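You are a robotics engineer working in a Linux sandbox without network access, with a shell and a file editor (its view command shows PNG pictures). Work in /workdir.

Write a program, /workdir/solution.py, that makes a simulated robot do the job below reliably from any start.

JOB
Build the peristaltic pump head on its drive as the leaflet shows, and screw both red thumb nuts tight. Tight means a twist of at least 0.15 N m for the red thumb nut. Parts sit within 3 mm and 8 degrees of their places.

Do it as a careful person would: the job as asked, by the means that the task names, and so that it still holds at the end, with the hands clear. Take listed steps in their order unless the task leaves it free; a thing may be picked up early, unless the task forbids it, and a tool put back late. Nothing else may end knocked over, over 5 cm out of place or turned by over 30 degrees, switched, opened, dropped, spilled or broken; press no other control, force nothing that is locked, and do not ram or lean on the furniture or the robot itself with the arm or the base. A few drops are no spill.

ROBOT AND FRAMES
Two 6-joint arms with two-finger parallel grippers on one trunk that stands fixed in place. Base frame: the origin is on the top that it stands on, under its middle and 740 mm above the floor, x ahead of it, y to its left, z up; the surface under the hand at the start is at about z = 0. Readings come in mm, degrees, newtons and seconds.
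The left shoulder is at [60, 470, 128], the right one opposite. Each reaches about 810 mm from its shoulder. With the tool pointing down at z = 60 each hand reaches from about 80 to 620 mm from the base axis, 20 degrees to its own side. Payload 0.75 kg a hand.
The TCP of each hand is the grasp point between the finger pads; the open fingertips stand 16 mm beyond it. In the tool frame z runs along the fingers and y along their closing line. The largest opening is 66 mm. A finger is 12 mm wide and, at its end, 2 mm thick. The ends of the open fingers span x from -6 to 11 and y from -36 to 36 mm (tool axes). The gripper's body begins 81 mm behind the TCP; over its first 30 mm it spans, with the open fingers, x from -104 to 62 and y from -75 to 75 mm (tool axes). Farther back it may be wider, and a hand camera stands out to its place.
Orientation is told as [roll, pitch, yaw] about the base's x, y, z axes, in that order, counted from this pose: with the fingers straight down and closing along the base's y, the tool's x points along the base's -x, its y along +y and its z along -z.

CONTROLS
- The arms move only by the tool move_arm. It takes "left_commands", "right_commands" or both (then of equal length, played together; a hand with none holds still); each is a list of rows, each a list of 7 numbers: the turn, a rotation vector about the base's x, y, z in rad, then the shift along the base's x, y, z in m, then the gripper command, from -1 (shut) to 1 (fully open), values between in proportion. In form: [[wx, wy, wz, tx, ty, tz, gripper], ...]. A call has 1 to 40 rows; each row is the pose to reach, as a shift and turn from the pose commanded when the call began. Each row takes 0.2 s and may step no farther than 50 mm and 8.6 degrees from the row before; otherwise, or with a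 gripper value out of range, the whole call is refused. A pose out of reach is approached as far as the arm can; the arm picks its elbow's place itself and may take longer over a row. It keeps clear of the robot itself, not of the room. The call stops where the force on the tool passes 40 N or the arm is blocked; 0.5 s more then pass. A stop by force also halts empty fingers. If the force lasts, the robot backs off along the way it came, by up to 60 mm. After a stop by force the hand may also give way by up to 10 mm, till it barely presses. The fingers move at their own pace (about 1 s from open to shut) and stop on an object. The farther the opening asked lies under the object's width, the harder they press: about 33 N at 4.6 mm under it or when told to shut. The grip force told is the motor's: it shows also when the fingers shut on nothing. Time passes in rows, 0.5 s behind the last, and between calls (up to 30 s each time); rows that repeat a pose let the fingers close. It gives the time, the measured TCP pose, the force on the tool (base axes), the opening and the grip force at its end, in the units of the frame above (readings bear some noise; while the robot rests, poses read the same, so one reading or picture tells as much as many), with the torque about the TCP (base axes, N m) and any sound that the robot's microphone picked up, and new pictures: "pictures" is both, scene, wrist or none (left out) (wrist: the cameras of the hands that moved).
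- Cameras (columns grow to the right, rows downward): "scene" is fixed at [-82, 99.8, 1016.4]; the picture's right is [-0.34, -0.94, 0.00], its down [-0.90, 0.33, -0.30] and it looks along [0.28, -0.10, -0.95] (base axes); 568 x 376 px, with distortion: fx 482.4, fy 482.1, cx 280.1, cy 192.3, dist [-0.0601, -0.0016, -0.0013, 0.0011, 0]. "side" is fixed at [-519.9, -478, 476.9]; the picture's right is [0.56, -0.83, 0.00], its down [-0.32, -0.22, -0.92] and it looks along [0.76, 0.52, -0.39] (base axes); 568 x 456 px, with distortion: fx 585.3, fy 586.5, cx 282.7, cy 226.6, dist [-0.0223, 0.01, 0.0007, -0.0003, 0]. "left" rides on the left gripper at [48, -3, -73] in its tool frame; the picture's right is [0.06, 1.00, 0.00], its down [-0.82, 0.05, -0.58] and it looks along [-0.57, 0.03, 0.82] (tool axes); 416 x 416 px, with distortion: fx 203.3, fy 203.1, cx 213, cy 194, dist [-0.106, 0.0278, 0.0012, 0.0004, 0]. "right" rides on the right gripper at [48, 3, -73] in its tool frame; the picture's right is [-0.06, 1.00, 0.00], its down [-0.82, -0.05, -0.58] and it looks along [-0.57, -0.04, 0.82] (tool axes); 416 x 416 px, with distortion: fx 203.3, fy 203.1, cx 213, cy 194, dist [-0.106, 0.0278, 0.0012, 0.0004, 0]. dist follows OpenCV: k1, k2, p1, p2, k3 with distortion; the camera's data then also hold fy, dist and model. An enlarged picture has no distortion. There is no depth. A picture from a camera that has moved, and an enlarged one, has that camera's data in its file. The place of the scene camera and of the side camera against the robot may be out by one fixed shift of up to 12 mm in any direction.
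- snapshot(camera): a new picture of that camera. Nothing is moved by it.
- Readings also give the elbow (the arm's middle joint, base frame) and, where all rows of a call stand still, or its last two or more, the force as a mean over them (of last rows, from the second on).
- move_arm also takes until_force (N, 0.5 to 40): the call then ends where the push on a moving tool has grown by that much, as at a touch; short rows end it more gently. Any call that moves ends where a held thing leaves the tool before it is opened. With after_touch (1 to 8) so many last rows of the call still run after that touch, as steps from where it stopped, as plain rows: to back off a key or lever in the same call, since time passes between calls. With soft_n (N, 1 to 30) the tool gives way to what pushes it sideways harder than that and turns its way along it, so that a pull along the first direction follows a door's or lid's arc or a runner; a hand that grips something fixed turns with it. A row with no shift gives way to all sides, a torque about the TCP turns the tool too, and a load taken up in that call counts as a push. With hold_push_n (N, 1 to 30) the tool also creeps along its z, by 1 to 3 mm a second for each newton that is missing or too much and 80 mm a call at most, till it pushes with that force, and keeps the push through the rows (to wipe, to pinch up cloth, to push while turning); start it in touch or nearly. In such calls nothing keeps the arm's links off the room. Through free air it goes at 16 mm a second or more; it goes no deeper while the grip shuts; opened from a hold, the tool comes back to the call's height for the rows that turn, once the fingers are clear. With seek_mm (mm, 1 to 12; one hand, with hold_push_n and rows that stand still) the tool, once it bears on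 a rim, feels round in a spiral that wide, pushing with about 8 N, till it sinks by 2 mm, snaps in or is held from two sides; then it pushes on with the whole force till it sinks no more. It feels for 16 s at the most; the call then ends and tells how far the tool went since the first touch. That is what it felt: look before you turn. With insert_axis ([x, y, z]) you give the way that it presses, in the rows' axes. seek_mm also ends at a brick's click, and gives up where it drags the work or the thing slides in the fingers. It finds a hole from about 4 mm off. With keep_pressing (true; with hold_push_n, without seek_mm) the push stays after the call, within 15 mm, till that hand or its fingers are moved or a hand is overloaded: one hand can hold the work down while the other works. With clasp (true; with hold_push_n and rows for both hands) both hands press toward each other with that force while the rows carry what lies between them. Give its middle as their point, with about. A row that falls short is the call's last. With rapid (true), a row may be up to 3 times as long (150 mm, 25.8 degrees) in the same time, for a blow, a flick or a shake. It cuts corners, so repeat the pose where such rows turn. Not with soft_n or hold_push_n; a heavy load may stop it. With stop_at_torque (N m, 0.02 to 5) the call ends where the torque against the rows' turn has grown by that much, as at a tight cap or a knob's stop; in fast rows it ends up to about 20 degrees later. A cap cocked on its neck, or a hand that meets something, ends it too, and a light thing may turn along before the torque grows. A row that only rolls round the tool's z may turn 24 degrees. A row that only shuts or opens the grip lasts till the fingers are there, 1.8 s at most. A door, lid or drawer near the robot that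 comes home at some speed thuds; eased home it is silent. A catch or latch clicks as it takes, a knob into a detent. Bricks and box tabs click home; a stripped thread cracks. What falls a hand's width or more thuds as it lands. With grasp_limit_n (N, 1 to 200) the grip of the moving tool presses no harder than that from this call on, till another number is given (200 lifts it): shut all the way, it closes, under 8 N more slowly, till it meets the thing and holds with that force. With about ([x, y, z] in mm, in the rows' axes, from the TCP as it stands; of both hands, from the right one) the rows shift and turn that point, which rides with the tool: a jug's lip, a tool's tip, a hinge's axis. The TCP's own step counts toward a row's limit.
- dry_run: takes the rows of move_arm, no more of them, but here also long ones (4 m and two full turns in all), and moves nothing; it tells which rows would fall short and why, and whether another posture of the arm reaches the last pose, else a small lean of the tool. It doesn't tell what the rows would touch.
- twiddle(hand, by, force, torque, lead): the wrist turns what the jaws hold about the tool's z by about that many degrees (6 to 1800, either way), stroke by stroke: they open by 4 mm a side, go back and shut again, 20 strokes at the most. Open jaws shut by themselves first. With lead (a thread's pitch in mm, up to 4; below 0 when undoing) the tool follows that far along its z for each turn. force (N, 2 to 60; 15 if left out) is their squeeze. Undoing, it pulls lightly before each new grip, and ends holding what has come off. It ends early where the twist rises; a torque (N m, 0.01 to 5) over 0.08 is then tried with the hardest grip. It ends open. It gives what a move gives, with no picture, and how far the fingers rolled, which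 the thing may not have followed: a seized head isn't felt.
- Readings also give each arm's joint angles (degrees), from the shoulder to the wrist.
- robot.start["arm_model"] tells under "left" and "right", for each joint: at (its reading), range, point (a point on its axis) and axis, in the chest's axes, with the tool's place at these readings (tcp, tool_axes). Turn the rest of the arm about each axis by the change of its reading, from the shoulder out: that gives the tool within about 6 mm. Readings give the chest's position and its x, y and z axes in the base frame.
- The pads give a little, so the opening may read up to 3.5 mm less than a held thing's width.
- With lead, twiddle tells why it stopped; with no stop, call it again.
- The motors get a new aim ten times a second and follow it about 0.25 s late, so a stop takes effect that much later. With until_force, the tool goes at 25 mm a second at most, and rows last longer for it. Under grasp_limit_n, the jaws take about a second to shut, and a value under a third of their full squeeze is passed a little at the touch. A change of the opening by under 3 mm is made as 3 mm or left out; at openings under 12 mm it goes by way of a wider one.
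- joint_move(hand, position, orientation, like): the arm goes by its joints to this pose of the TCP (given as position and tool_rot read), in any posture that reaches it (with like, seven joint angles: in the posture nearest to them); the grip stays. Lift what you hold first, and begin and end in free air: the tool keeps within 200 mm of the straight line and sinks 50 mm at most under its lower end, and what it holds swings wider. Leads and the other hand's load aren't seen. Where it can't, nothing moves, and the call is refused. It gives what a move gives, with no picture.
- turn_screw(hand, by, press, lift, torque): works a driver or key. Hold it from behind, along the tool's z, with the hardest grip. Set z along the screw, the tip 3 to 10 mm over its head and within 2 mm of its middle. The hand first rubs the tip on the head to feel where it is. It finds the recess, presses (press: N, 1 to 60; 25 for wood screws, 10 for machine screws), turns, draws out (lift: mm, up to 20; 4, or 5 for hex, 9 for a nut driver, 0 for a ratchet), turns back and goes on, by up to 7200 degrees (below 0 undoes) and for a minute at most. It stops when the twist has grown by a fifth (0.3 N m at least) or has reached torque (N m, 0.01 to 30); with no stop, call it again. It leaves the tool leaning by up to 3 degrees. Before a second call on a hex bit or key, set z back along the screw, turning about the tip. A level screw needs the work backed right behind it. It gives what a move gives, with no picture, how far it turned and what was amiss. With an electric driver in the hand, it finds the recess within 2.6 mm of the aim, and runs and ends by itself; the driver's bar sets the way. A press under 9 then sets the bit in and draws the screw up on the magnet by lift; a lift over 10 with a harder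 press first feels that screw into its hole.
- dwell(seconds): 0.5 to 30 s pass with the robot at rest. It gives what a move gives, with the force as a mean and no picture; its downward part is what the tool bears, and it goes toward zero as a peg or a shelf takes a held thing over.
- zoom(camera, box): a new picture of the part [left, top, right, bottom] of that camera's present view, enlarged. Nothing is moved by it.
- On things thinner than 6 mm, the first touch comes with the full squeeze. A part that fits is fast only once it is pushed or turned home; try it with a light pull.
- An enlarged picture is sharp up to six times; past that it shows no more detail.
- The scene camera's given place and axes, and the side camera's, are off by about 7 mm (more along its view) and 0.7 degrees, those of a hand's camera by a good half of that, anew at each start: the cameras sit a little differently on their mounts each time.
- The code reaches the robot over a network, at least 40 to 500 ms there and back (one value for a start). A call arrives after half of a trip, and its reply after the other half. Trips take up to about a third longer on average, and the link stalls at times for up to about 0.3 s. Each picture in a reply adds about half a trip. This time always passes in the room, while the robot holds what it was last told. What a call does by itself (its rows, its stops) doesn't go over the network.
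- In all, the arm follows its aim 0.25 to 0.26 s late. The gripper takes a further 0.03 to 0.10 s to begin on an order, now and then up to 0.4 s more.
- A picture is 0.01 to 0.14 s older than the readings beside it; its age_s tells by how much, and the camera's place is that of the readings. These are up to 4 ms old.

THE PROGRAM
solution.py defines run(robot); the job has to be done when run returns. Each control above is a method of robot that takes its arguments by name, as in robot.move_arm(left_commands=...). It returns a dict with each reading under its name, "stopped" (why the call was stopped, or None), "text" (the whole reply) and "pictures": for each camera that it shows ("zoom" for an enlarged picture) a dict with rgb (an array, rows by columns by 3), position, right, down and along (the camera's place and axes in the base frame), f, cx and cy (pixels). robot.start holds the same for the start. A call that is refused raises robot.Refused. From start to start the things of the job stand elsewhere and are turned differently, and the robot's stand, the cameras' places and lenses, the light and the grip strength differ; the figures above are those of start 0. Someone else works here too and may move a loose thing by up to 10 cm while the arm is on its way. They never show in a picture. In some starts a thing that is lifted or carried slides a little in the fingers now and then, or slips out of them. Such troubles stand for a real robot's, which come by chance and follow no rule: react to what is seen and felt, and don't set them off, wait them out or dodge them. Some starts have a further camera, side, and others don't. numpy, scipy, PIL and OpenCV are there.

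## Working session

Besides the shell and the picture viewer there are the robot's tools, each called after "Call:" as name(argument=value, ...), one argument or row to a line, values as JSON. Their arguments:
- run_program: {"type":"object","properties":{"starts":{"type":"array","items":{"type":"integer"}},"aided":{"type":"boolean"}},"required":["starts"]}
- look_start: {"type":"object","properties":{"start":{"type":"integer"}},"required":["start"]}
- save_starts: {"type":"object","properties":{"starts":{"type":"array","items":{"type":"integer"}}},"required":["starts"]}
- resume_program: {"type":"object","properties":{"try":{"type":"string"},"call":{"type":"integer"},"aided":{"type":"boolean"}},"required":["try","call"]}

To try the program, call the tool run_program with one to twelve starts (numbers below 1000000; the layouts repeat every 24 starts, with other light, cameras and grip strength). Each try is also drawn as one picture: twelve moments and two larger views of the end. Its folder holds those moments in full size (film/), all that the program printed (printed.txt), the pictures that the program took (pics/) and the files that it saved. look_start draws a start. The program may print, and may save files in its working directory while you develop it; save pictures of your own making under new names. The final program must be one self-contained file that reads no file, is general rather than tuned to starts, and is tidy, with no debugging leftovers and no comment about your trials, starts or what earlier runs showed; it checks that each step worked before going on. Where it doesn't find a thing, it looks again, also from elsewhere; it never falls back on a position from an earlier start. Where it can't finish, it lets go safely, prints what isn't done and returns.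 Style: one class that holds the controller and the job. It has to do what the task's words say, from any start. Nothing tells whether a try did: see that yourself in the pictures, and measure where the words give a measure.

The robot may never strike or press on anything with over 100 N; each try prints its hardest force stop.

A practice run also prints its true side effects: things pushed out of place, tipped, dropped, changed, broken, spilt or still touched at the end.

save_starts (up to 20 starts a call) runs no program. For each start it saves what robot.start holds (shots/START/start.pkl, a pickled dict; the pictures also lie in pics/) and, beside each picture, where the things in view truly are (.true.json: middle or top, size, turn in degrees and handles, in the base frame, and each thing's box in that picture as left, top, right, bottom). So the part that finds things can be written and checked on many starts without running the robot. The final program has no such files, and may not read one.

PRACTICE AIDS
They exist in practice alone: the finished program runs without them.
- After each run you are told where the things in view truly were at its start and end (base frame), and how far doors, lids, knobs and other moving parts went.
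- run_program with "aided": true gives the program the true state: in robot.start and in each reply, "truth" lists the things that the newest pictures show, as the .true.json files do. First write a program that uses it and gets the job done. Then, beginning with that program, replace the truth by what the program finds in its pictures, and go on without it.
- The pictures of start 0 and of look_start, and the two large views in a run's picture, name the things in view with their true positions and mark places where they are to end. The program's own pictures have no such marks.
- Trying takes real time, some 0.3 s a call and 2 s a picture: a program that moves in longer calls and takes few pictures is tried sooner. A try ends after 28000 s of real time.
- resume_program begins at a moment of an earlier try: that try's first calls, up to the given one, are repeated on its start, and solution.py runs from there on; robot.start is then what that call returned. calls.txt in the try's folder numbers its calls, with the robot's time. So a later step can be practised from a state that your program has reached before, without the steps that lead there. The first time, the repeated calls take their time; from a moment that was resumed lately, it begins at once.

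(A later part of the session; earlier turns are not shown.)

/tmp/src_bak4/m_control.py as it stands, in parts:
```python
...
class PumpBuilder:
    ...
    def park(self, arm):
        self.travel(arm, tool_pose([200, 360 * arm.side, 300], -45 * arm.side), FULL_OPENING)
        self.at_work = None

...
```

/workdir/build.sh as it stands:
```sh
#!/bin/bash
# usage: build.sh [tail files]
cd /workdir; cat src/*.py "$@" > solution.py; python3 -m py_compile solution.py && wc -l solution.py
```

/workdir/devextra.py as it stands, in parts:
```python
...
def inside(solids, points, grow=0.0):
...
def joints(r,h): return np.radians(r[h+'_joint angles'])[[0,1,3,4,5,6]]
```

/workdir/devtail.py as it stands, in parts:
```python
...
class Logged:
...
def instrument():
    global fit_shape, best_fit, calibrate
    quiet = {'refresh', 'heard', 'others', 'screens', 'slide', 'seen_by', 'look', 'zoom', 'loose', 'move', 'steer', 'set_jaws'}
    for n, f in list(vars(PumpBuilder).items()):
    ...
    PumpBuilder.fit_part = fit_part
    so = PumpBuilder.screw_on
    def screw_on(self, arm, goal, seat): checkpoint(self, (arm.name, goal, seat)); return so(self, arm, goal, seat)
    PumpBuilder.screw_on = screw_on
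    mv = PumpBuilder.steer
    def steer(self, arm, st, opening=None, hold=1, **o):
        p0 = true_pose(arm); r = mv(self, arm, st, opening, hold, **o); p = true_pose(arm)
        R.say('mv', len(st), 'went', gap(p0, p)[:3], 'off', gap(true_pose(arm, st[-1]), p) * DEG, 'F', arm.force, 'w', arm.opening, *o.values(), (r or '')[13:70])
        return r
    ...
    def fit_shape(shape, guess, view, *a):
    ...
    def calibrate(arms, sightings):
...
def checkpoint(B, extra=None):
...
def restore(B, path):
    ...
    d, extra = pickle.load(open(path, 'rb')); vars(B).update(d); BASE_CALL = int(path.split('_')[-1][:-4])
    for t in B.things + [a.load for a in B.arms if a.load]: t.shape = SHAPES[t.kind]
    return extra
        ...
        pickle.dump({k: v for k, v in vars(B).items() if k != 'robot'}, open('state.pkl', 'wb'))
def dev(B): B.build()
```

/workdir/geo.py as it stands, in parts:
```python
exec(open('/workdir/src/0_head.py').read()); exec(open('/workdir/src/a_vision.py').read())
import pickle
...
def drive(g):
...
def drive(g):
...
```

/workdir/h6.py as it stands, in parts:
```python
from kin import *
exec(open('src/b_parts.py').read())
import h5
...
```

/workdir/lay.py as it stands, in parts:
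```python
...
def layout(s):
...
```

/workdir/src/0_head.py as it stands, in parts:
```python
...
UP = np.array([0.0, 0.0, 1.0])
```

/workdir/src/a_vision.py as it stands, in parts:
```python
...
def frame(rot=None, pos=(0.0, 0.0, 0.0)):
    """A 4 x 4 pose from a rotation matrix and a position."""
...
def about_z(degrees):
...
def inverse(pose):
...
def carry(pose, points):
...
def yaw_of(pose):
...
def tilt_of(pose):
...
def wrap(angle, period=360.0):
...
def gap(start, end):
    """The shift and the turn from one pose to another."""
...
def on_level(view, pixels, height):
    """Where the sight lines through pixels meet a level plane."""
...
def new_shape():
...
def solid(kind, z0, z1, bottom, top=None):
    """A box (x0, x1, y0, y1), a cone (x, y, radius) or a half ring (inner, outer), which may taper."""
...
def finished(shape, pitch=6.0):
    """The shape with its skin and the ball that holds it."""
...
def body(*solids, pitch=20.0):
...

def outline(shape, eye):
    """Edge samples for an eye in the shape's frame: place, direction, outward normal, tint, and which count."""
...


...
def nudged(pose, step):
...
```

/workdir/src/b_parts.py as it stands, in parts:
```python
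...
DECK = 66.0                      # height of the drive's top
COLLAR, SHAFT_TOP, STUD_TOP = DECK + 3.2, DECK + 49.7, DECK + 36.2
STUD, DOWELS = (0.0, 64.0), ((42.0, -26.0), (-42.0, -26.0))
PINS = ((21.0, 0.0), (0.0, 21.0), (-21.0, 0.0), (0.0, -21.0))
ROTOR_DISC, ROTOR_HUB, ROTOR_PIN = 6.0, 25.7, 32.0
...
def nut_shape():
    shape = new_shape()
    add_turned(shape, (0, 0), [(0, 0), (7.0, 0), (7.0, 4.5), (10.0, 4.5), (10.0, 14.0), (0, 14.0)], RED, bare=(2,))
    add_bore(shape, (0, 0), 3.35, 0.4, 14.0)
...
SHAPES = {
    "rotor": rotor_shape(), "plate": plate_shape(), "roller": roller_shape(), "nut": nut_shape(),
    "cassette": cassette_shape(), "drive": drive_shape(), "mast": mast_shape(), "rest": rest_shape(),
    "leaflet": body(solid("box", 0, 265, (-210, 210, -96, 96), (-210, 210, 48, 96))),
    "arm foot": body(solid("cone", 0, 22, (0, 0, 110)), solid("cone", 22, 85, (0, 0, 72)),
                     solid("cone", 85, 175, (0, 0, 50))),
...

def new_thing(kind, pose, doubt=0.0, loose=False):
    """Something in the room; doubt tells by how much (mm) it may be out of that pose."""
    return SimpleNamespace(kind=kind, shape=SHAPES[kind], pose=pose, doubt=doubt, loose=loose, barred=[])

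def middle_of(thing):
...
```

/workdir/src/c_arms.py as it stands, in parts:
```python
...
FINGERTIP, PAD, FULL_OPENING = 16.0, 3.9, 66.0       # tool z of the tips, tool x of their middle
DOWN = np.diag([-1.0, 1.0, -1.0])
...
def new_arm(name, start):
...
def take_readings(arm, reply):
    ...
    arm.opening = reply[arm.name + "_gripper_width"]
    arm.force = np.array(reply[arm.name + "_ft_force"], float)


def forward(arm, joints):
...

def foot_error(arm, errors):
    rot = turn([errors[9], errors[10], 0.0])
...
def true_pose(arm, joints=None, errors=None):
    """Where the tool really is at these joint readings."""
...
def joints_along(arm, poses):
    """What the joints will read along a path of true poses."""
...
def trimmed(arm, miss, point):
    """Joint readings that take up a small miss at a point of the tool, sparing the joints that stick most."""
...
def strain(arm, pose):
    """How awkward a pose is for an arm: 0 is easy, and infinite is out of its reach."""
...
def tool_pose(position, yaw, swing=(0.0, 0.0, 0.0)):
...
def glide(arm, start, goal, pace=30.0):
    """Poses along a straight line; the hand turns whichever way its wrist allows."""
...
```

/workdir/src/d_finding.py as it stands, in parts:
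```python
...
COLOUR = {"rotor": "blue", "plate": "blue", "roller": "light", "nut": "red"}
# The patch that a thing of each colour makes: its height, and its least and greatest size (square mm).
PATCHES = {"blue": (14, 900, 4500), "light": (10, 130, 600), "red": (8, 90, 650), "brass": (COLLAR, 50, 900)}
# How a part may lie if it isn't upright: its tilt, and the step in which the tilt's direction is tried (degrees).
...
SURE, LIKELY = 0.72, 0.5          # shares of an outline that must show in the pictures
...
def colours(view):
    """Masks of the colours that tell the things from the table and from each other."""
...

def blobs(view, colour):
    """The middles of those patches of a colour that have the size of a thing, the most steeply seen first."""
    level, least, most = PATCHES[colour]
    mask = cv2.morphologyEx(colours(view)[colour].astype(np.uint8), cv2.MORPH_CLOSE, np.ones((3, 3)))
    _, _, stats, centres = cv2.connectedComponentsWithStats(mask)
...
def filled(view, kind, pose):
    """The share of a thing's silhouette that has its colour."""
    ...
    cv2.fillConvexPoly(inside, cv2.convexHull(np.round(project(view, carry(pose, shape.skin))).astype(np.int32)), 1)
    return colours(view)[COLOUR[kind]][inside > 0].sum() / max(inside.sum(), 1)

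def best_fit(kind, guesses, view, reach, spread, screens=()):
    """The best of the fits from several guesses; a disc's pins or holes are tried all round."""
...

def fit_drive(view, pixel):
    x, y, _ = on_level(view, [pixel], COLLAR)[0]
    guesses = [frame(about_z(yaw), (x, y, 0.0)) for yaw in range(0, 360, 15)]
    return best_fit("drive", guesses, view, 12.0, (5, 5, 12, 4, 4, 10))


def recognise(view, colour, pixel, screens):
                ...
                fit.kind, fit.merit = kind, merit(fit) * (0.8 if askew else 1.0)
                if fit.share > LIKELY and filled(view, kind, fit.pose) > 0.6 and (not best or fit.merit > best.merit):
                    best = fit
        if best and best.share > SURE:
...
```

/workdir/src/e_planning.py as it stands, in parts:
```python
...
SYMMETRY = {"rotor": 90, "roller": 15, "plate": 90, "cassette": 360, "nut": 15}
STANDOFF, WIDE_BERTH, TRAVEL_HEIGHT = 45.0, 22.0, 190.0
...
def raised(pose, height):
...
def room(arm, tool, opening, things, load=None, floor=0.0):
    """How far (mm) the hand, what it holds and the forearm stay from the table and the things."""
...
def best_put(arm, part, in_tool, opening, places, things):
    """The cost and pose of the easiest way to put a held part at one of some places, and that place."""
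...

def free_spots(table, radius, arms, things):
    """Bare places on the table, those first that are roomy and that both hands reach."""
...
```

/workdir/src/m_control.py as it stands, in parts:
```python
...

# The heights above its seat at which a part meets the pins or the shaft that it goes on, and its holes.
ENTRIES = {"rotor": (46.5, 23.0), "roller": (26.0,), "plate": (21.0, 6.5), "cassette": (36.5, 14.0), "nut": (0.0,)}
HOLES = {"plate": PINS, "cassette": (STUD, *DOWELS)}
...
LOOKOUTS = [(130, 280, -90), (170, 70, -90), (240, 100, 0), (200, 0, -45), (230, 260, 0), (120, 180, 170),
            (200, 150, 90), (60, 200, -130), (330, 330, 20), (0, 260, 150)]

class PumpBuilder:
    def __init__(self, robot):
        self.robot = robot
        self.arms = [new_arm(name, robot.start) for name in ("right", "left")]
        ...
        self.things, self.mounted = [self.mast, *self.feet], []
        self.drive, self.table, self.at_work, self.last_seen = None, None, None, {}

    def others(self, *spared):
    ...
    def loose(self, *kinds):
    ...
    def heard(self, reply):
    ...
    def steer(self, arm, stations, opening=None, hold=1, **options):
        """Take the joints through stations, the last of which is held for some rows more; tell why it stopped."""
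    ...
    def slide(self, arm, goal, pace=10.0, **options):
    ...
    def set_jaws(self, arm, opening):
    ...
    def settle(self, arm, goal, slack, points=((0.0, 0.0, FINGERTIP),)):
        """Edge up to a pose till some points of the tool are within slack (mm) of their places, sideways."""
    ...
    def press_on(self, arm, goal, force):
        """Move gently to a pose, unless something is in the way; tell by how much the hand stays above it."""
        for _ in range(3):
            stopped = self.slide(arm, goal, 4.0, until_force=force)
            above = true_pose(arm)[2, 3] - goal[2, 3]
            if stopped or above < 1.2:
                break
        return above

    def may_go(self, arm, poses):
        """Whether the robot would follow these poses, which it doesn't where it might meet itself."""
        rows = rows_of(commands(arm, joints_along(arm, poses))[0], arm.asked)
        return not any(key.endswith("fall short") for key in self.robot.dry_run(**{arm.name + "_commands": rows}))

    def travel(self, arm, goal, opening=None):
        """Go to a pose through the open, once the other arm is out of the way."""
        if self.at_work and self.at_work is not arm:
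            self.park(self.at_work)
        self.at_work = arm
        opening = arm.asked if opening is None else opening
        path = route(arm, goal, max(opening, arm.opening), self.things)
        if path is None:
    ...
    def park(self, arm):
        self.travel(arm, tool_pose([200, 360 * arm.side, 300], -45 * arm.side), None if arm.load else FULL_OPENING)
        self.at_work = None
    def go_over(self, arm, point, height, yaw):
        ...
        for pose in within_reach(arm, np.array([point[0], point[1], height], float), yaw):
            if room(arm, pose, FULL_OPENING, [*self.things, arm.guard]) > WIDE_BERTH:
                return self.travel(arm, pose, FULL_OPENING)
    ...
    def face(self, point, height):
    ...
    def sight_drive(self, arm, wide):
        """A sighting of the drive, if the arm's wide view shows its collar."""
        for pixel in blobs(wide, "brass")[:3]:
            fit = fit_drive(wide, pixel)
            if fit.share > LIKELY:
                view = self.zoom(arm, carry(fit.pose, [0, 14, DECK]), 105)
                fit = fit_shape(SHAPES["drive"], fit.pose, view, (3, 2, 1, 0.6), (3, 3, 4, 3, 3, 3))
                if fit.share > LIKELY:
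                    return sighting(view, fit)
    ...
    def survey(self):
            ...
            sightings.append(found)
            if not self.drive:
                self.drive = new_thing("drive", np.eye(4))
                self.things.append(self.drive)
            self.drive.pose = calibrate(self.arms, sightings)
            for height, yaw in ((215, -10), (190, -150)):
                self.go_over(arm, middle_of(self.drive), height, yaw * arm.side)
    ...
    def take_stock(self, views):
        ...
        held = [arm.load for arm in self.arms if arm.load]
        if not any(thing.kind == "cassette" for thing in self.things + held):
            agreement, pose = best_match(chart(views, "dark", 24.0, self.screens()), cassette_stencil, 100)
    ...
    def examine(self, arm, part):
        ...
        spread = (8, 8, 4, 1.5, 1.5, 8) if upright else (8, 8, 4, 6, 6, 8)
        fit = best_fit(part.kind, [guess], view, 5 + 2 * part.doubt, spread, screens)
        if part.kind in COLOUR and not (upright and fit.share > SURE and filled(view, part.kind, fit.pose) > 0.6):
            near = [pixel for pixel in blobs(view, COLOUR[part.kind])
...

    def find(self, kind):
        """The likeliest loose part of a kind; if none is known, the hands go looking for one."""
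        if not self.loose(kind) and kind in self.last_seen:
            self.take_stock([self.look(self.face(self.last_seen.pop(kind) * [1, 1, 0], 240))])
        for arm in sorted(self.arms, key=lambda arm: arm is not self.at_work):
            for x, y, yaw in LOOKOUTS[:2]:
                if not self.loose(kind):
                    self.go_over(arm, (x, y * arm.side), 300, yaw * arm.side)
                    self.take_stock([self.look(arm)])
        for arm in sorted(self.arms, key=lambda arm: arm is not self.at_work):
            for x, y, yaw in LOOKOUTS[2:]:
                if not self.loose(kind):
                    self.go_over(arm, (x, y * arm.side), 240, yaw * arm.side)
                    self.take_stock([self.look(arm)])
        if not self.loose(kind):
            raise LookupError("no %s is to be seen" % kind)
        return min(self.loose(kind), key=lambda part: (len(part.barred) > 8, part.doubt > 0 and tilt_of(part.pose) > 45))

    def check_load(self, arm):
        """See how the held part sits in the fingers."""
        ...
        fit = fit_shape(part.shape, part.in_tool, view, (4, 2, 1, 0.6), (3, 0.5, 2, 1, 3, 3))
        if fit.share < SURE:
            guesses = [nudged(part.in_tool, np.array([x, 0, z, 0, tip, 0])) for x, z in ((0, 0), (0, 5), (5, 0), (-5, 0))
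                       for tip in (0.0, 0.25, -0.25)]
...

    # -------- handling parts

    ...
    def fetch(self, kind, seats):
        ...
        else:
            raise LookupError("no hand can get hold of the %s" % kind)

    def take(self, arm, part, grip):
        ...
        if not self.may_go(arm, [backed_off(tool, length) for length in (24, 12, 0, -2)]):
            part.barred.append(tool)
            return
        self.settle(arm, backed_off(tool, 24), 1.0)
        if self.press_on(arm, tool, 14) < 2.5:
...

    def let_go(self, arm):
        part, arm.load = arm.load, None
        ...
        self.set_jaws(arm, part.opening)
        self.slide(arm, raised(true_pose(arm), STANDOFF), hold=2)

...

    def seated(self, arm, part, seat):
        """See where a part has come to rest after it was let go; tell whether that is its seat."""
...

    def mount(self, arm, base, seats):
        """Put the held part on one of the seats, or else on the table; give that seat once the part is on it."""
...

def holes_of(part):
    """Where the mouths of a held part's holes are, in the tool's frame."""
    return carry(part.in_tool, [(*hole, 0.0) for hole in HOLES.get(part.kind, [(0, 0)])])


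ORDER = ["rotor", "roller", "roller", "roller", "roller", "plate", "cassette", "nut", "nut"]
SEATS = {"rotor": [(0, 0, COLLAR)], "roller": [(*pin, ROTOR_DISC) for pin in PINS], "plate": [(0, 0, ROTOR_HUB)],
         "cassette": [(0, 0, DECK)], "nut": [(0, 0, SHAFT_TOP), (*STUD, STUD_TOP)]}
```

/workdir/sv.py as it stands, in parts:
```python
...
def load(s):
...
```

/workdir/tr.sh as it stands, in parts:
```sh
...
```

```bash
cd /workdir && python3 - <<'E'
import re
def sub(path, old, new, count=1):
    s=open(path).read(); assert s.count(old)>=1, (path, old); assert count!=1 or s.count(old)==1,(path,old,s.count(old)); open(path,'w').write(s.replace(old,new))
sub('src/a_vision.py','''def outline(shape, eye):''','''def stacked(*layers):
    """Shapes, each raised by a height, as one shape."""
    whole = new_shape()
    for shape, lift in layers:
        whole.edges += [edge + lift * np.eye(edge.shape[1])[2] for edge in shape.edges]
        whole.walls += [(x, y, radius, z0 + lift, z1 + lift, tint) for x, y, radius, z0, z1, tint in shape.walls]
        whole.solids += [(kind, z0 + lift, z1 + lift, *sizes) for kind, z0, z1, *sizes in shape.solids]
        whole.hollows += [(kind, z0 + lift, z1 + lift, *sizes) for kind, z0, z1, *sizes in shape.hollows]
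    if layers[0][0].rough:
        whole.rough = stacked(*((shape.rough or shape, lift) for shape, lift in layers))
    return finished(whole)


def outline(shape, eye):''')
sub('src/b_parts.py','(7.0, 4.5), (10.0, 4.5), (10.0, 14.0)','(7.0, 4.5), (9.85, 4.5), (9.85, 14.0)')
sub('src/b_parts.py','''

def new_thing(''','''# The drive with all that it carries once the plate, and then the cassette, is on.
BUILT = {"plate": stacked((SHAPES["drive"], 0.0), (SHAPES["rotor"].rough, COLLAR),
                          (body(solid("cone", ROTOR_DISC, ROTOR_HUB, (0, 0, 28.0))), COLLAR),
                          (SHAPES["plate"].rough, COLLAR + ROTOR_HUB))}
BUILT["cassette"] = stacked((BUILT["plate"], 0.0), (SHAPES["cassette"], DECK))


def new_thing(''')
E
export OMP_NUM_THREADS=1; python3 n1.py
```

```text
020_start1 3 106.0 0.85/52 [-0.02  0.24 -0.87 -0.04 -0.37 -0.01] [0.31 0.33 0.5 ] | 0.87 [-0.11  0.12 -1.06] tool frame [ 0.22  0.08 20.19] 18.5
020_start1 5 105.0 0.89/57 [-0.69  0.33 -1.01 -0.19 -0.92 -0.02] [0.3  0.3  0.48] | 0.80 [-0.32  0.03  0.05] tool frame [ 0.07 -0.08 20.43] 18.8
020_start1 12 104.0 0.89/57 [-0.55  0.4  -1.12 -0.2  -1.03 -0.02] [0.32 0.3  0.49] | 0.81 [-0.24  0.07 -0.2 ] tool frame [ 0.38  0.   20.54] 18.8
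020_start1 17 103.0 0.94/60 [-0.54  0.37 -0.91 -0.67 -1.13 -0.03] [0.3  0.3  0.47] | 0.86 [-0.23  0.12  0.06] tool frame [ 0.21  0.02 20.26] 18.8
020_start1 24 102.0 0.88/59 [-0.34  0.15 -0.78 -0.58 -0.85 -0.03] [0.3  0.28 0.5 ] | 0.81 [-0.18  0.04 -0.19] tool frame [-0.32 -0.02 24.56] 19.1
020_start1 31 102.0 0.86/55 [-0.46  0.41 -1.46 -0.55 -1.1  -0.02] [0.3  0.31 0.48] | 0.75 [-0.2   0.11 -0.49] tool frame [ 0.33 -0.01 20.83] 19.1
020_start1 37 101.0 0.88/56 [-0.41  0.34 -1.18 -0.59 -1.57 -0.03] [0.3  0.31 0.46] | 0.72 [-0.21  0.1  -0.35] tool frame [ 1.    0.08 19.54] 18.8
020_start1 48 100.0 0.91/59 [-0.51  0.3  -1.17 -0.85 -1.21 -0.04] [0.31 0.28 0.47] | 0.81 [-0.25  0.08 -0.21] tool frame [ 0.84  0.01 21.32] 18.8
020_start1 55 99.0 0.92/60 [-0.57  0.24 -0.79 -1.28 -1.3  -0.04] [0.31 0.3  0.49] | 0.77 [-0.25  0.08  0.19] tool frame [-0.8   0.08 21.81] 18.8
021_start1 7 99.0 0.95/61 [-0.36  0.51 -0.97 -0.05  1.19  0.02] [0.33 0.26 0.49] | 0.88 [ 0.01  0.29 -1.35] tool frame [ 2.11  0.04 20.36] 19.1
021_start1 18 99.0 0.95/61 [-0.43  0.54 -0.48  0.89  0.58  0.03] [0.28 0.35 0.51] | 0.82 [-0.15  0.05 -1.12] tool frame [ 1.9   0.11 21.04] 19.1
021_start1 24 99.0 0.97/62 [-0.32  0.52 -1.06 -0.26  1.21  0.02] [0.31 0.25 0.46] | 0.95 [ 0.03  0.37 -1.39] tool frame [ 2.74  0.06 20.27] 18.8
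021_start1 38 99.0 0.98/64 [-0.25  0.59 -0.76  0.64  0.64  0.02] [0.26 0.3  0.47] | 0.88 [ 0.05  0.17 -1.35] tool frame [ 2.56  0.19 20.28] 18.8
021_start1 40 99.0 0.95/95 [-0.88  0.99 -0.04  0.87  0.82  0.02] [0.23 0.24 0.37] | 0.75 [-0.2   0.16 -1.43] tool frame [ 2.85 -1.12 18.95] 28.7
```

```bash
cd /workdir && python3 - <<'E'
def sub(path, old, new):
    s=open(path).read(); assert s.count(old)==1,(path,old,s.count(old)); open(path,'w').write(s.replace(old,new))
P='src/b_parts.py'
s=open(P).read()
a=s.index('# The drive with all that it carries'); b=s.index('\n\ndef new_thing')
s=s[:a]+'''SHAPES["drive with plate"] = stacked(
    (SHAPES["drive"], 0.0), (SHAPES["rotor"].rough, COLLAR), (SHAPES["plate"].rough, COLLAR + ROTOR_HUB),
    (body(solid("cone", ROTOR_DISC, ROTOR_HUB, (0, 0, 28.0))), COLLAR))
SHAPES["drive with cassette"] = stacked((SHAPES["drive with plate"], 0.0), (SHAPES["cassette"], DECK))
'''+s[b:]
s=s.replace('loose=loose, barred=[])','loose=loose, barred=[], strikes=0)')
open(P,'w').write(s)

sub('src/c_arms.py','''    arm.force = np.array(reply[arm.name + "_ft_force"], float)
''','''    arm.force = np.array(reply[arm.name + "_ft_force"], float)
    arm.twist = reply[arm.name + "_moment"][2]
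''')
sub('src/c_arms.py','''def foot_error(''','''def rolled(joints, degrees):
    """These joint angles with the wrist's roll at another reading, which falls as the hand turns clockwise."""
    return np.append(joints[:5], np.radians(degrees))


def foot_error(''')

D='src/d_finding.py'
sub(D,'''def blobs(view, colour):
    """The middles of those patches of a colour that have the size of a thing, the most steeply seen first."""
    level, least, most = PATCHES[colour]
''','''def blobs(view, colour, floor=0.0):
    """The middles of those patches of a colour that have the size of a thing, the most steeply seen first."""
    level, least, most = np.add(PATCHES[colour], (floor, 0, 0))
''')
sub(D,'''"brass": (COLLAR, 50, 900)}''','''"brass": (3, 50, 900)}''')
sub(D,'''    return colours(view)[COLOUR[kind]][inside > 0].sum() / max(inside.sum(), 1)''',
'''    inside = cv2.erode(inside, np.ones((3, 3))) > 0
    return colours(view)[COLOUR[kind]][inside].sum() / (inside.sum() - 0.7 * colours(view)["dark"][inside].sum() + 1)''')
sub(D,'''def fit_drive(view, pixel):
    x, y, _ = on_level(view, [pixel], COLLAR)[0]
    guesses = [frame(about_z(yaw), (x, y, 0.0)) for yaw in range(0, 360, 15)]
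    return best_fit("drive", guesses, view, 12.0, (5, 5, 12, 4, 4, 10))
''','''def fit_drive(kind, view, pixel, height):
    """The drive's pose, given the pixel of a point on its shaft."""
    x, y, _ = on_level(view, [pixel], height)[0]
    guesses = [frame(about_z(yaw), (x, y, 0.0)) for yaw in range(0, 360, 15)]
    return best_fit(kind, guesses, view, 12.0, (5, 5, 12, 4, 4, 10))
''')
sub(D,'''                if fit.share > LIKELY and filled(view, kind, fit.pose) > 0.6 and (not best or fit.merit > best.merit):
''','''                if fit.share > LIKELY and fit.count >= 40 and filled(view, kind, fit.pose) > 0.6 \\
                        and (not best or fit.merit > best.merit):
''')

sub('src/e_planning.py','''def free_spots(''','''def sweep(arm, opening, things):
    """The least and the greatest roll (degrees) through which the wrist can turn freely where it is."""
    ends, needed = [], min(10.0, room(arm, true_pose(arm), opening, things) - 1)
    for step in (-10, 10):
        roll = np.degrees(arm.joints[5])
        while (roll + step) / step < 16 and room(arm, true_pose(arm, rolled(arm.joints, roll + step)), opening, things) > needed:
            roll += step
        ends.append(roll)
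    return ends


def free_spots(''')

M='src/m_control.py'
s=open(M).read()
a=s.index('\n\ndef holes_of(part)'); s=s[:a]
s=s.replace('''# The heights above its seat''','''ORDER = ["rotor", "roller", "roller", "roller", "roller", "plate", "cassette", "nut", "nut"]
# Where each part goes: rollers and plate on the rotor, the others on the drive.
SEATS = {"rotor": [(0, 0, COLLAR)], "roller": [(*pin, ROTOR_DISC) for pin in PINS], "plate": [(0, 0, ROTOR_HUB)],
         "cassette": [(0, 0, DECK)], "nut": [(0, 0, COLLAR + ROTOR_HUB + 8), (*STUD, DECK + 26)]}
# The heights above its seat''')
s=s.replace('"nut": (0.0,)}','"nut": (12.8,)}')
s=s.replace('''

class PumpBuilder:''','''PITCH, TIGHT = 1.0, 0.15          # the threads' pitch (mm), and the least twist of a tight nut (N m)


def holes_of(part):
    """Where the mouths of a held part's holes are, in the tool's frame."""
    return carry(part.in_tool, [(*hole, 0.0) for hole in HOLES.get(part.kind, [(0, 0)])])


class PumpBuilder:''')
open(M,'w').write(s)
E
grep -n "COLLAR\|blobs" src/m_control.py src/d_finding.py
```

```text
src/m_control.py:5:SEATS = {"rotor": [(0, 0, COLLAR)], "roller": [(*pin, ROTOR_DISC) for pin in PINS], "plate": [(0, 0, ROTOR_HUB)],
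src/m_control.py:6:         "cassette": [(0, 0, DECK)], "nut": [(0, 0, COLLAR + ROTOR_HUB + 8), (*STUD, DECK + 26)]}
src/m_control.py:164:        for pixel in blobs(wide, "brass")[:3]:
src/m_control.py:234:            patches = [(rays(view, [pixel])[0, 2], view, pixel) for view in views for pixel in blobs(view, colour)]
src/m_control.py:262:            near = [pixel for pixel in blobs(view, COLOUR[part.kind])
src/d_finding.py:40:def blobs(view, colour, floor=0.0):
```

```bash
cd /workdir && python3 - <<'E'
def sub(path, old, new):
    s=open(path).read(); assert s.count(old)==1,(path,old,s.count(old)); open(path,'w').write(s.replace(old,new))
M='src/m_control.py'
sub(M,'''        for _ in range(3):
            stopped = self.slide(arm, goal, 4.0, until_force=force)
            above = true_pose(arm)[2, 3] - goal[2, 3]
            if stopped or above < 1.2:
                break
        return above
''','''        above = true_pose(arm)[2, 3] - goal[2, 3]
        for _ in range(4):
            before, stopped = above, self.slide(arm, goal, 4.0, until_force=force)
            above = true_pose(arm)[2, 3] - goal[2, 3]
            if above < 1.2 or (stopped and before - above < 1.0):
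                break
        return above

    def roll(self, arm, degrees, sink=0.0, **options):
        """Turn the wrist to a reading, after sinking a little if that is asked."""
        joints = trimmed(arm, np.array([0, 0, -sink, 0, 0, 0]), np.zeros(3))
        return self.steer(arm, [joints] * bool(sink) + [rolled(joints, degrees)], hold=0, **options)
''')
sub(M,'''        opening = arm.asked if opening is None else opening
        path =''','''        opening = arm.asked if arm.load or opening is None else opening
        path =''')
sub(M,'''-45 * arm.side), None if arm.load else FULL_OPENING)''','''-45 * arm.side), FULL_OPENING)''')
sub(M,'''            if room(arm, pose, FULL_OPENING, [*self.things, arm.guard]) > WIDE_BERTH:''','''            if room(arm, pose, FULL_OPENING, [*self.things, arm.guard], arm.load) > WIDE_BERTH:''')
sub(M,'''        """A sighting of the drive, if the arm's wide view shows its collar."""
        for pixel in blobs(wide, "brass")[:3]:
            fit = fit_drive(wide, pixel)
            if fit.share > LIKELY:
                view = self.zoom(arm, carry(fit.pose, [0, 14, DECK]), 105)
                fit = fit_shape(SHAPES["drive"], fit.pose, view, (3, 2, 1, 0.6), (3, 3, 4, 3, 3, 3))
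''','''        """A sighting of the drive, if the arm's wide view shows its collar or what sits on that."""
        colour, height = ("blue", COLLAR + ROTOR_PIN / 2) if self.mounted else ("brass", COLLAR)
        for pixel in blobs(wide, colour, DECK)[:3]:
            fit = fit_drive(self.drive.kind, wide, pixel, height)
            if fit.share > LIKELY:
                view = self.zoom(arm, carry(fit.pose, [0, 14, DECK]), 105)
                fit = fit_shape(self.drive.shape, fit.pose, view, (3, 2, 1, 0.6), (3, 3, 4, 3, 3, 3))
''')
sub(M,'''        self.drive, self.table, self.at_work, self.last_seen = None, None, None, {}''','''        self.drive, self.table, self.at_work, self.last_seen = new_thing("drive", np.eye(4)), None, None, {}''')
sub(M,'''            if not self.drive:
                self.drive = new_thing("drive", np.eye(4))
                self.things.append(self.drive)
            self.drive.pose = calibrate(self.arms, sightings)
''','''            self.things = [*self.others(self.drive), self.drive]
            self.drive.pose = calibrate(self.arms, sightings)
''')
sub(M,'''for thing in self.things + held):''','''for thing in self.things + self.mounted + held):''')
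sub(M,'''        fit = best_fit(part.kind, [guess], view, 5 + 2 * part.doubt, spread, screens)
''','''        spins = (0, 6, -6) if part.kind == "cassette" else (0,)
        fit = best_fit(part.kind, [guess @ frame(about_z(spin)) for spin in spins], view, 5 + 2 * part.doubt, spread, screens)
''')
s=open(M).read()
a=s.index('    def find(self, kind):'); b=s.index('    def check_load(')
s=s[:a]+'''    def find(self, kind):
        """The likeliest loose part of a kind; if none is known, the hands go looking for one."""
        def known():
            return [part for part in self.loose(kind) if part.strikes < 6]

        if not known() and kind in self.last_seen:
            self.take_stock([self.look(self.face(self.last_seen.pop(kind) * [1, 1, 0], 240))])
        for lookouts, height in ((LOOKOUTS[:2], 300), (LOOKOUTS[2:], 240)):
            for arm in sorted(self.arms, key=lambda arm: arm is not self.at_work):
                for x, y, yaw in lookouts:
                    if not known():
                        self.go_over(arm, (x, y * arm.side), height, yaw * arm.side)
                        self.take_stock([self.look(arm)])
        if not known():
            raise LookupError("no %s is to be seen that a hand can take" % kind)
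        return min(known(), key=lambda part: (part.strikes // 2, part.doubt > 0 and tilt_of(part.pose) > 45))

'''+s[b:]
a=s.index('        if fit.share < SURE:\n            guesses = [nudged'); b=s.index('    # -------- handling parts')
s=s[:a]+'''        if fit.share < (SURE if np.linalg.norm(gap(part.in_tool, fit.pose)[:3]) > 1.5 else LIKELY):
            guesses = [nudged(part.in_tool, np.array([x, 0, z, 0, tip, 0])) for x, z in ((0, 0), (0, 5), (5, 0), (-5, 0))
                       for tip in (0.0, 0.25, -0.25)]
            fit = max(fit, best_fit(part.kind, guesses, view, 7.0, (5, 0.5, 5, 1, 10, 6)), key=merit)
        if fit.share < LIKELY:
            raise RuntimeError("the %s isn't made out in the fingers" % part.kind)
        part.in_tool = fit.pose

    def move_drive(self, pose):
        shift = pose @ inverse(self.drive.pose)
        for thing in [self.drive, *self.mounted]:
            thing.pose = shift @ thing.pose

    def check_base(self, arm, base):
        """See where the drive, with all that is on it, is from here; and the rotor, if that is the base."""
        view = self.zoom(arm, carry(self.drive.pose, [0, 14, DECK]), 90)
        fit = fit_shape(self.drive.shape, self.drive.pose, view, (5, 2.5, 1, 0.6), (3, 3, 1.5, 0.5, 0.5, 2),
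                        self.screens(self.drive))
        if fit.share < LIKELY:
            arm = self.face(self.drive.pose[:3, 3], 270)
            seen = self.sight_drive(arm, self.look(arm))
            if seen:
                self.move_drive(true_pose(arm) @ seen.in_tool)
            raise RuntimeError("the drive had to be looked for anew")
        self.move_drive(fit.pose)
        if base is not self.drive:
            fit = fit_shape(base.shape, base.pose, self.zoom(arm, middle_of(base), 42), (2, 1, 0.6),
                            (1, 1, 0.5, 0.5, 0.5, 2), self.screens(base))
            if fit.share > LIKELY and fit.count > 60:
                base.pose = fit.pose

'''+s[b:]
s=s.replace('''            raise LookupError("no hand can get hold of the %s" % kind)
''','''            part.strikes += 3
''')
s=s.replace('''            part.barred.append(tool)
            return
''','''            part.barred.append(tool)
            return
''')
s=s.replace('''        part.barred.append(tool)
        part.doubt = 3.0
''','''        part.barred.append(tool)
        part.doubt, part.strikes = 3.0, part.strikes + 1
''')
a=s.index('    def mount(self')
s=s[:a]+'''    def start_nut(self, arm, goal, entry):
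        """Set the held nut on its thread and give it a first turn; tell whether it went on."""
        self.settle(arm, raised(goal, entry + 3), 0.6, holes_of(arm.load))
        if self.press_on(arm, raised(goal, entry - 6), 12) > 3.5:
            return False
        self.roll(arm, sweep(arm, arm.opening, self.others(self.drive, *self.mounted))[0], 1.0, stop_at_torque=0.1)
        return True

    def mount(self, arm, base, seats):
        """Put the held part on one of the seats, or else on the table; give that seat once the part is on it."""
        part, places = arm.load, [base.pose @ seat for seat in seats]
        cost, pose, place = best_put(arm, part, part.in_tool, part.opening, places, self.things)
        if cost > 14 or (part.kind == "nut" and tilt_of(part.in_tool) < 174):
            return self.set_down(arm, self.stages(part, places))
        seat = next(seat for seat, one in zip(seats, places) if one is place)
        entry = (STUD_TOP if seat[1, 3] else SHAFT_TOP) - seat[2, 3] if part.kind == "nut" else ENTRIES[part.kind][0]
        self.travel(arm, raised(pose, entry + 14) @ inverse(part.in_tool))
        for _ in range(4):
            goal = self.line_up(arm, base, seat, entry + 4)
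            if self.start_nut(arm, goal, entry) if part.kind == "nut" else self.insert(arm, goal):
                break
            self.slide(arm, raised(goal, entry + 8), 6.0)
        else:
            return self.set_down(arm, self.stages(part, places))
        self.let_go(arm, 12.0 if part.kind == "nut" else STANDOFF)
        if not self.seated(arm, part, base.pose @ seat, entry):
            return None
        part.loose = False
        self.mounted.append(part)
        if "drive with " + part.kind in SHAPES:
            self.things, self.drive.kind = self.others(*self.mounted), "drive with " + part.kind
            self.drive.shape = SHAPES[self.drive.kind]
        return seat

    def fit_part(self, kind):
        """Fit one part of a kind, starting over after each setback; give its seat."""
        base = self.mounted[0] if kind in ("roller", "plate") else self.drive
        seats = [seat for seat in (frame(None, offset) for offset in SEATS[kind])
                 if not any(part.kind == kind and np.linalg.norm((part.pose - base.pose @ seat)[:2, 3]) < 5
                            for part in self.mounted)]
        for _ in range(30):
            arm = next((arm for arm in self.arms if arm.load), None)
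            try:
                seat = self.mount(arm, base, seats) if arm else self.fetch(kind, [base.pose @ seat for seat in seats])
                if seat is not None:
                    return seat
            except RuntimeError as setback:
                print(setback)
        raise LookupError("the %s doesn't go on" % kind)

    # -------- tightening the nuts

    def grip_nut(self, arm, nut, roll):
        """Open the jaws, turn the wrist back to a reading, and take the nut anew where it is seen."""
        self.set_jaws(arm, nut.opening)
        self.roll(arm, roll)
        fit = fit_shape(nut.shape, nut.pose, self.zoom(arm, middle_of(nut), 26), (4, 2, 1, 0.6), (2, 2, 1, 0.5, 0.5, 3))
        if fit.share > LIKELY:
            nut.pose = frame(None, fit.pose[:3, 3])
        tool = tool_pose(nut.pose[:3, 3] + (FINGERTIP + 4.0) * UP, yaw_of(true_pose(arm)[:3, :3] @ DOWN))
        self.settle(arm, tool @ frame(None, (-1.0, 0, 0)), 0.9)
        self.set_jaws(arm, 0.0)
        if abs(arm.opening + 1.5 - nut.width) > 3:
            raise RuntimeError("the fingers have missed the nut")

    def wrench(self, arm, last, twist):
        """Turn the gripped nut on in small steps; tell whether it has borne a twist (N m) more than once."""
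        borne = 0
        for roll in np.arange(np.degrees(arm.joints[5]) - 5, last, -5)[:14]:
            self.roll(arm, roll)
            borne += arm.twist > twist
            if borne == 2:
                return True
        return False

    def run_down(self, arm, nut, seat):
        """Screw a nut down stroke by stroke till it is tight."""
        low, high = sweep(arm, nut.opening, self.others(self.drive, *self.mounted))
        idle, margin, stopped = [0.05], 0.08, None
        for _ in range(8 + int(16 * 360 / max(high - low, 40))):
            self.grip_nut(arm, nut, high)
            if stopped:
                if self.wrench(arm, low, np.median(idle) + TIGHT + margin):
                    return
                margin, stopped = max(margin - 0.02, 0.02), None
            else:
                stopped = self.roll(arm, low, 1.0, stop_at_torque=0.1)
                idle += [] if stopped else [arm.twist]
                nut.pose[2, 3] = max(nut.pose[2, 3] - PITCH * (high - np.degrees(arm.joints[5])) / 360, seat[2, 3])
        raise RuntimeError("the nut doesn't get tight")

    def tighten(self, arm, nut, seat):
        """Screw a nut that sits on its thread tight, and see that it is down on its seat."""
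        for _ in range(3):
            try:
                self.run_down(arm, nut, self.drive.pose @ seat)
                self.set_jaws(arm, nut.opening)
                self.slide(arm, raised(true_pose(arm), 25))
                self.check_base(arm, self.drive)
                if self.seated(arm, nut, self.drive.pose @ seat, 0.0):
                    return
            except RuntimeError as setback:
                print(setback)
        raise LookupError("a nut isn't tight on its seat")

    # -------- the job

    def build(self):
        if self.table is None:
            self.survey()
        for kind in ORDER[len(self.mounted):]:
            seat = self.fit_part(kind)
            if kind == "nut":
                self.tighten(self.at_work, self.mounted[-1], seat)

    def withdraw(self):
        """Put down what is still held and take the hands away."""
        if self.at_work:
            self.park(self.at_work)
'''
s=s.replace('''    def let_go(self, arm):''','''    def let_go(self, arm, lift=STANDOFF):''').replace('self.slide(arm, raised(true_pose(arm), STANDOFF), hold=2)','self.slide(arm, raised(true_pose(arm), lift), hold=2)')
a=s.index('    def seated(self'); b=s.index('    def start_nut')
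s=s[:a]+'''    def seated(self, arm, part, seat, entry):
        """See where a part has come to rest after it was let go; tell whether that is its seat, or a nut's thread."""
        view = self.zoom(arm, carry(seat, part.shape.middle), part.shape.radius + 14)
        step, spin = SYMMETRY[part.kind], yaw_of(inverse(seat) @ part.pose)
        seat, screens = seat @ frame(about_z(spin - wrap(spin, step))), self.screens(part)
        fit = max((fit_shape(part.shape, raised(seat, height), view, (3, 2, 1, 0.6), (2, 2, 3, 2, 2, 3), screens)
                   for height in np.arange(0, entry + 6, 5)), key=merit)
        if fit.share < LIKELY:
            if part.loose:
                self.things, self.last_seen[part.kind] = self.others(part), seat[:3, 3]
            return False
        part.pose, part.doubt = fit.pose, 0.0
        miss = gap(seat, fit.pose)
        spare = entry if part.kind == "nut" else 0.0
        return np.linalg.norm(miss[:2]) < 2.0 and miss[2] < 2.0 + spare and np.linalg.norm(miss[3:5]) < 0.06

'''+s[b:]
s=s.replace(', "nut": (12.8,)}','}')
open(M,'w').write(s)
D='devtail.py'
sub(D,'''    so = PumpBuilder.screw_on
    def screw_on(self, arm, goal, seat): checkpoint(self, (arm.name, goal, seat)); return so(self, arm, goal, seat)
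    PumpBuilder.screw_on = screw_on
''','''    so = PumpBuilder.tighten
    def tighten(self, arm, nut, seat): checkpoint(self, seat); return so(self, arm, nut, seat)
    PumpBuilder.tighten = tighten
''')
sub(D,"'w', arm.opening, *o.values()","'w', arm.opening, 'j%.0f M%.2f' % (np.degrees(arm.joints[5]), arm.twist), *o.values()")
sub(D,"def dev(B): B.build()","def dev(B):\n    B.build(); B.withdraw(); print('ALL DONE')")
sub(D,"    for t in B.things + [a.load for a in B.arms if a.load]: t.shape = SHAPES[t.kind]","    for t in B.things + B.mounted + [a.load for a in B.arms if a.load]: t.shape = SHAPES[t.kind]; vars(t).setdefault('strikes', 0)")
sub(D,"'steer', 'set_jaws'}","'steer', 'set_jaws', 'move_drive', 'roll'}")
E
cat > t_res.py <<'E'
RESUME = True
def dev(B):
    restore(B, '/workdir/runs/014_start1/ckpt_311.pkl'); B.heard(R.start)
    for a in B.arms: a.lead = np.zeros(6)
    B.things = B.others(*B.mounted); B.drive.kind = 'drive with cassette'; B.drive.shape = SHAPES[B.drive.kind]
    B.build(); B.withdraw(); print('ALL DONE')
E
./build.sh devtail.py t_res.py
cat > q1.py <<'E'
from lib import *
from lay import layout
st=pickle.load(open('shots/0/start.pkl','rb')); arms=[new_arm(n,st) for n in ('right','left')]
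for s in range(24):
    L=layout(s); d=[t for t in L if 'drive' in t['name']][0]
    R=about_z(d['yaw']); pose=frame(R,np.array([*d['centre'][:2],0])-R@[0,14,0])
    things=[new_thing('mast',np.eye(4),6)]+[new_thing('leaflet',frame(about_z(t['yaw']),(*t['centre'][:2],0)),10) for t in L if 'leafl' in t['name']]
    out=[]
    for seat in SEATS['nut']:
        for arm in arms:
            tool=tool_pose(carry(pose,seat)+20*UP,90*-arm.side)
            tools=[tool_pose(tool[:3,3],y) for y in range(0,360,15)]
            tool=min(tools,key=lambda t:strain(arm,t)+12/max(room(arm,t,32,things),.01))
            if strain(arm,tool)==np.inf: out.append('--'); continue
            arm.joints=joints_along(arm,glide(arm,true_pose(arm),tool))[-1]
            out.append('%.0f..%.0f(%.1f)'%(*sweep(arm,32,things),strain(arm,tool)))
    print(s,*out)
E
export OMP_NUM_THREADS=1; python3 q1.py
```

```text
1810 solution.py
0 -153..157(0.0) -151..159(0.0) -159..151(0.0) -159..151(0.0)
1 -158..152(0.0) -152..158(0.0) -158..152(0.2) -151..159(0.0)
2 -154..156(0.0) -156..154(2.2) -151..159(0.0) -159..151(0.8)
3 -154..156(0.0) -154..156(0.0) -151..159(0.0) -151..159(0.0)
4 -- -159..151(0.0) -- -153..157(0.0)
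5 -- -160..150(0.0) -155..155(0.0) -157..153(0.0)
6 -- -159..151(0.0) -- -155..155(0.0)
7 -153..157(1.8) -156..154(0.0) -159..151(5.9) -154..156(0.0)
8 -158..152(0.1) -151..159(0.0) -- -155..155(0.0)
9 -- -157..153(0.0) -153..157(0.0) -154..156(0.0)
10 -152..158(0.0) -153..157(0.0) -159..151(0.0) -154..156(0.0)
11 -154..156(2.6) -158..152(0.0) -- -156..154(0.0)
12 -158..152(0.0) -159..151(2.8) -157..153(0.0) -157..153(0.0)
13 -- -159..151(0.0) -- -151..159(0.0)
14 -153..157(1.8) -156..154(0.0) -159..151(5.9) -154..156(0.0)
15 -154..156(0.0) -151..159(0.8) -157..153(0.0) -157..153(0.0)
16 -159..151(0.7) -152..158(0.0) -152..158(0.0) -155..155(0.0)
17 -- -155..155(0.0) -153..157(1.6) -157..153(0.0)
18 -- -160..150(0.0) -- -155..155(0.0)
19 -158..152(0.0) -160..150(0.0) -155..155(0.7) -158..152(0.0)
20 -- -156..154(0.0) -155..155(0.0) -154..156(0.0)
21 -- -154..156(0.0) -158..152(0.0) -154..156(0.0)
22 -- -154..156(0.0) -151..159(0.0) -153..157(0.0)
23 -159..151(0.0) -151..159(0.3) -152..158(0.0) --
```

Call:
resume_program(
  try="014_start1",
  call=311,
)

```text
start 1: the program ran to its end; ended at 514 s after 25 calls; force stops 0; side effects: none; picture: runs/022_start1/film.png
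truly, at the start (base frame, mm): pump drive middle [247.0, -5.0, 58.0], turned 26.0 degrees; rotor middle [215.0, -365.0, 16.0], turned -124.0 degrees; rotor plate middle [202.0, -268.0, 22.0], turned -90.0 degrees; roller middle [90.0, -323.0, 10.0], turned 140.0 degrees; roller middle [283.0, -145.0, 10.0], turned -154.0 degrees; roller middle [116.0, -174.0, 10.0], turned -144.0 degrees; roller middle [94.0, 42.0, 10.0], turned 89.0 degrees; tube cassette middle [259.0, 295.0, 13.0], turned 41.0 degrees; red thumb nut middle [181.0, 175.0, 7.0], turned 104.0 degrees; red thumb nut middle [28.0, 210.0, 7.0], turned -43.0 degrees; pump head leaflet middle [505.0, 72.0, 133.0], turned -90.0 degrees; rotor rest middle [201.0, -224.0, 9.0], turned -90.0 degrees
truly, at the end (base frame, mm): pump drive middle [247.0, -5.0, 58.0], turned 26.0 degrees; rotor middle [253.0, -18.0, 85.0], turned 115.0 degrees; rotor plate middle [253.0, -17.0, 99.0], turned -155.0 degrees; roller middle [261.0, -36.0, 85.0], turned 6.0 degrees; roller middle [234.0, -26.0, 85.0], turned -144.0 degrees; roller middle [244.0, 2.0, 85.0], turned -50.0 degrees; roller middle [271.0, -9.0, 85.0], turned 52.0 degrees; tube cassette middle [247.0, -5.0, 79.0], turned 26.0 degrees; red thumb nut middle [225.0, 40.0, 104.0], turned 23.0 degrees; red thumb nut middle [28.0, 210.0, 7.0], turned -43.0 degrees; pump head leaflet middle [505.0, 72.0, 133.0], turned -90.0 degrees; rotor rest middle [201.0, -223.0, 9.0], turned -90.0 degrees
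           ~~~~~~~~~~~~^^
Refused: row 1 steps farther than a row can; nothing moved
```

```bash
cd /workdir && ./tr.sh 022_start1 0 30 190; tail -22 runs/022_start1/trace.txt | cut -c1-150
```

```text
 0 >build
 0 CHECKPOINT 311
 0 >fit_part nut
 0 >mount L drive with cassette[251.3 -18.5 -0.6] [[0. 0. 102.9] [0. 64. 92.]]
 0 >travel L [223.6 39.5 137.]
 1 mv 1 went [1.7 1. 19.3] off [1.6 0.5 7.6 -0.6 -0.4 0.4] F [-0.2 0.2 -3.9] w 18.5 j-53 M0.03 
 1 >line_up L drive with cassette[251.3 -18.5 -0.6] [0. 64. 92.] 14.2
 2 fit nut 0.95/57 at [-0.4 0.1 20.9] yaw 52.8 tilt 179.1 d [0.1 -0. -0.4 -0. -0.2 -0.]
 3 fit drive with cassette 0.84/363 at [251.4 -18.6 -0.7] yaw 25.3 tilt 0.4 d [0.2 -0.1 -0. -0.4 -0. 0.1]
 3 >settle L [223.6 39.9 126.2] 0.6 [[-0.4 0.1 20.9]]
 4 mv 3 went [-0.3 1. -13.6] off [1.3 1. 4.8 -0.5 -0.5 0.5] F [0.8 -0.8 2.9] w 18.5 j-52 M0.03 
 5 mv 1 went [-1.6 -0.4 -2.9] off [-0.2 0.5 1.7 -0.1 0. 0.2] F [-0.4 -0.6 3.5] w 18.5 j-53 M-0.02 
 6 fit nut 0.98/59 at [-0.2 0. 20.7] yaw 49.0 tilt 179.1 d [0.2 -0. -0.2 0. -0.1 -0.]
 7 fit drive with cassette 0.82/268 at [251.3 -19.5 0.2] yaw 25.2 tilt 0.5 d [-0.1 -0.9 0.9 -0.3 -0.1 -0.1]
 7 >settle L [223.3 39.5 126.5] 0.6 [[-0.2 0. 20.7]]
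 8 mv 1 went [0.3 0.1 -2.1] off [0.3 1.1 -0.6 0.1 -0.3 -0.1] F [0.6 -1.5 2.9] w 18.5 j-53 M0.02 
 9 mv 1 went [0.1 -0.1 0.4] off [0.4 1. -0.1 0.1 -0.3 -0.1] F [-1.7 4.9 -0.6] w 18.5 j-53 M-0.02 
 10 mv 1 went [0.1 -0.2 0.1] off [0.5 0.8 -0.1 0.1 -0.3 -0.1] F [-1.1 5.6 -1.1] w 18.5 j-53 M0.03 
 11 mv 1 went [-0.4 -0.9 0.8] off [0.1 -0. 0.7 -0.2 0.3 -0.1] F [-2.8 7.5 -1.7] w 18.5 j-53 M-0.02 
 11 <line_up [223.3 39.5 112.3]
 11 >start_nut L [223.3 39.5 112.3] 10.2
 11 >settle L [223.3 39.5 125.5] 0.6 [[-0.2 0. 20.7]]
 11 >press_on L [223.3 39.5 116.5] 12
 12 mv 3 went [-0.9 -0.3 -8.6] off [-0.8 -0.2 2.1 -0.6 -0.1 -0.] F [-0.3 -2.5 2.8] w 18.5 j-53 M0.02 12 
 13 mv 1 went [0.3 -0.3 -1.7] off [-0.5 -0.5 0.3 0. 0.1 0.] F [-3.5 5.8 0.1] w 18.5 j-53 M-0.05 12 
 14 mv 2 went [-0. 0.2 -0.4] off [0.1 0.1 0.6 -0. 0.1 0.7] F [0.5 -2.9 8.4] w 18.5 j-152 M0.02 0.1 
 14 <start_nut True
 14 >let_go L 12.0
 15 mv 1 went [0.6 0.4 -0.6] off [0.6 0.4 -0.6 0.1 -0.2 -0.4] F [-0.1 -0.9 3.] w 32.3 j-152 M0.02 
 16 mv 2 went [-0.4 0.6 13.6] off [-0.4 0.6 1.6 -0.2 -0.1 -0.1] F [0. 0.1 -3.1] w 32.3 j-152 M0.01 
 16 >seated L nut[222.6 38.9 95.9] [223.3 38.9 91.7] 10.2
 17 fit nut 0.79/79 at [223. 38.7 96.3] yaw -139.8 tilt 1.4 d [-0.3 -0.1 4.6 -0.4 -0.7 -0.]
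 17 fit nut 0.83/83 at [223.2 38.6 96.8] yaw -139.8 tilt 1.3 d [-0.1 -0.2 0.1 -0.3 -0.7 -0.]
 17 fit nut 0.82/82 at [223.4 38.5 97.4] yaw -139.8 tilt 1.4 d [0.1 -0.3 -4.3 -0.2 -0.8 0.]
 17 fit nut 0.25/25 at [222.6 39.1 107.1] yaw -139.8 tilt 1.0 d [-0.7 0.3 0.4 -0.3 -0.3 -0.]
 17 <seated True
 17 <mount [0. 64. 92.]
 17 <fit_part [0. 64. 92.]
 17 CHECKPOINT 328
 17 >tighten L nut[223.2 38.6 96.8] [0. 64. 92.]
 17 >run_down L nut[223.2 38.6 96.8] [223.3 38.9 91.7]
 17 >grip_nut L nut[223.2 38.6 96.8] 157.5
 18 mv 1 went [0.1 -0.2 0.7] off [0.1 -0.2 0.7 -0.1 0.1 0.1] F [2.1 -3.7 -1.2] w 32.3 j-152 M0.00 
 19 mv 1 went [0. -0.2 2.3] off [-0. -0.3 2.3 -0.1 0. -0.8] F [0.1 -1.9 -1.8] w 32.3 j157 M-0.01 
 20 fit nut 0.84/84 at [222.8 38.5 96.8] yaw -139.8 tilt 1.3 d [-0.4 -0.1 -0.1 -0.1 0. -0.1]
 20 >settle L [222.9 39.5 116.8] 0.9
 21 mv 2 went [-0.1 -0.6 -16.9] off [0.1 -0.4 -1.2 0.2 0.1 0.6] F [-0.4 1.1 1.5] w 32.3 j157 M-0.03 
 22 mv 1 went [-0.1 0. -0.3] off [-0.1 0. -0.3 0.1 -0.1 0.] F [-0.7 3.7 4.6] w 18.8 j158 M0.00 
 23 mv 2 went [-0.3 -0.1 -1.] off [-0.3 -0.1 -0. 0. -0. 0.7] F [-0.6 0.5 5.9] w 18.8 j-152 M0.03 0.1 
 23 >grip_nut L nut[222.8 38.5 95.9] 157.5
 24 mv 1 went [0.2 0.4 -0.7] off [0.2 0.4 -0.7 0.1 -0.1 -0.4] F [0.8 -2.4 2.4] w 32.7 j-152 M0.01 
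 25 REFUSED move_arm row 1 steps farther than a row can; nothing moved
 25 Traceback (most recent call last):
 25 cpu 3
    self.roll(arm, roll)
    ~~~~~~~~~^^^^^^^^^^^
  File "solution.py", line 1234, in roll
    return self.steer(arm, [joints] * bool(sink) + [rolled(joints, degrees)], hold=0, **options)
           ~~~~~~~~~~^^^^^^^^^^^^^^^^^^^^^^^^^^^^^^^^^^^^^^^^^^^^^^^^^^^^^^^^^^^^^^^^^^^^^^^^^^^
  File "solution.py", line 1764, in steer
    p0 = true_pose(arm); r = mv(self, arm, st, opening, hold, **o); p = true_pose(arm)
                             ~~^^^^^^^^^^^^^^^^^^^^^^^^^^^^^^^^^^^
  File "solution.py", line 1190, in steer
    stopped = self.heard(self.robot.move_arm(**{arm.name + "_commands": rows}, **options))["stopped"]
                         ~~~~~~~~~~~~~~~~~~~^^^^^^^^^^^^^^^^^^^^^^^^^^^^^^^^^^^^^^^^^^^^^
  File "solution.py", line 1716, in g
    try: r = f(**k)
             ~^^^^^
           ~~~~~~~~~~~~^^
Refused: row 1 steps farther than a row can; nothing moved

 25 cpu 3
```

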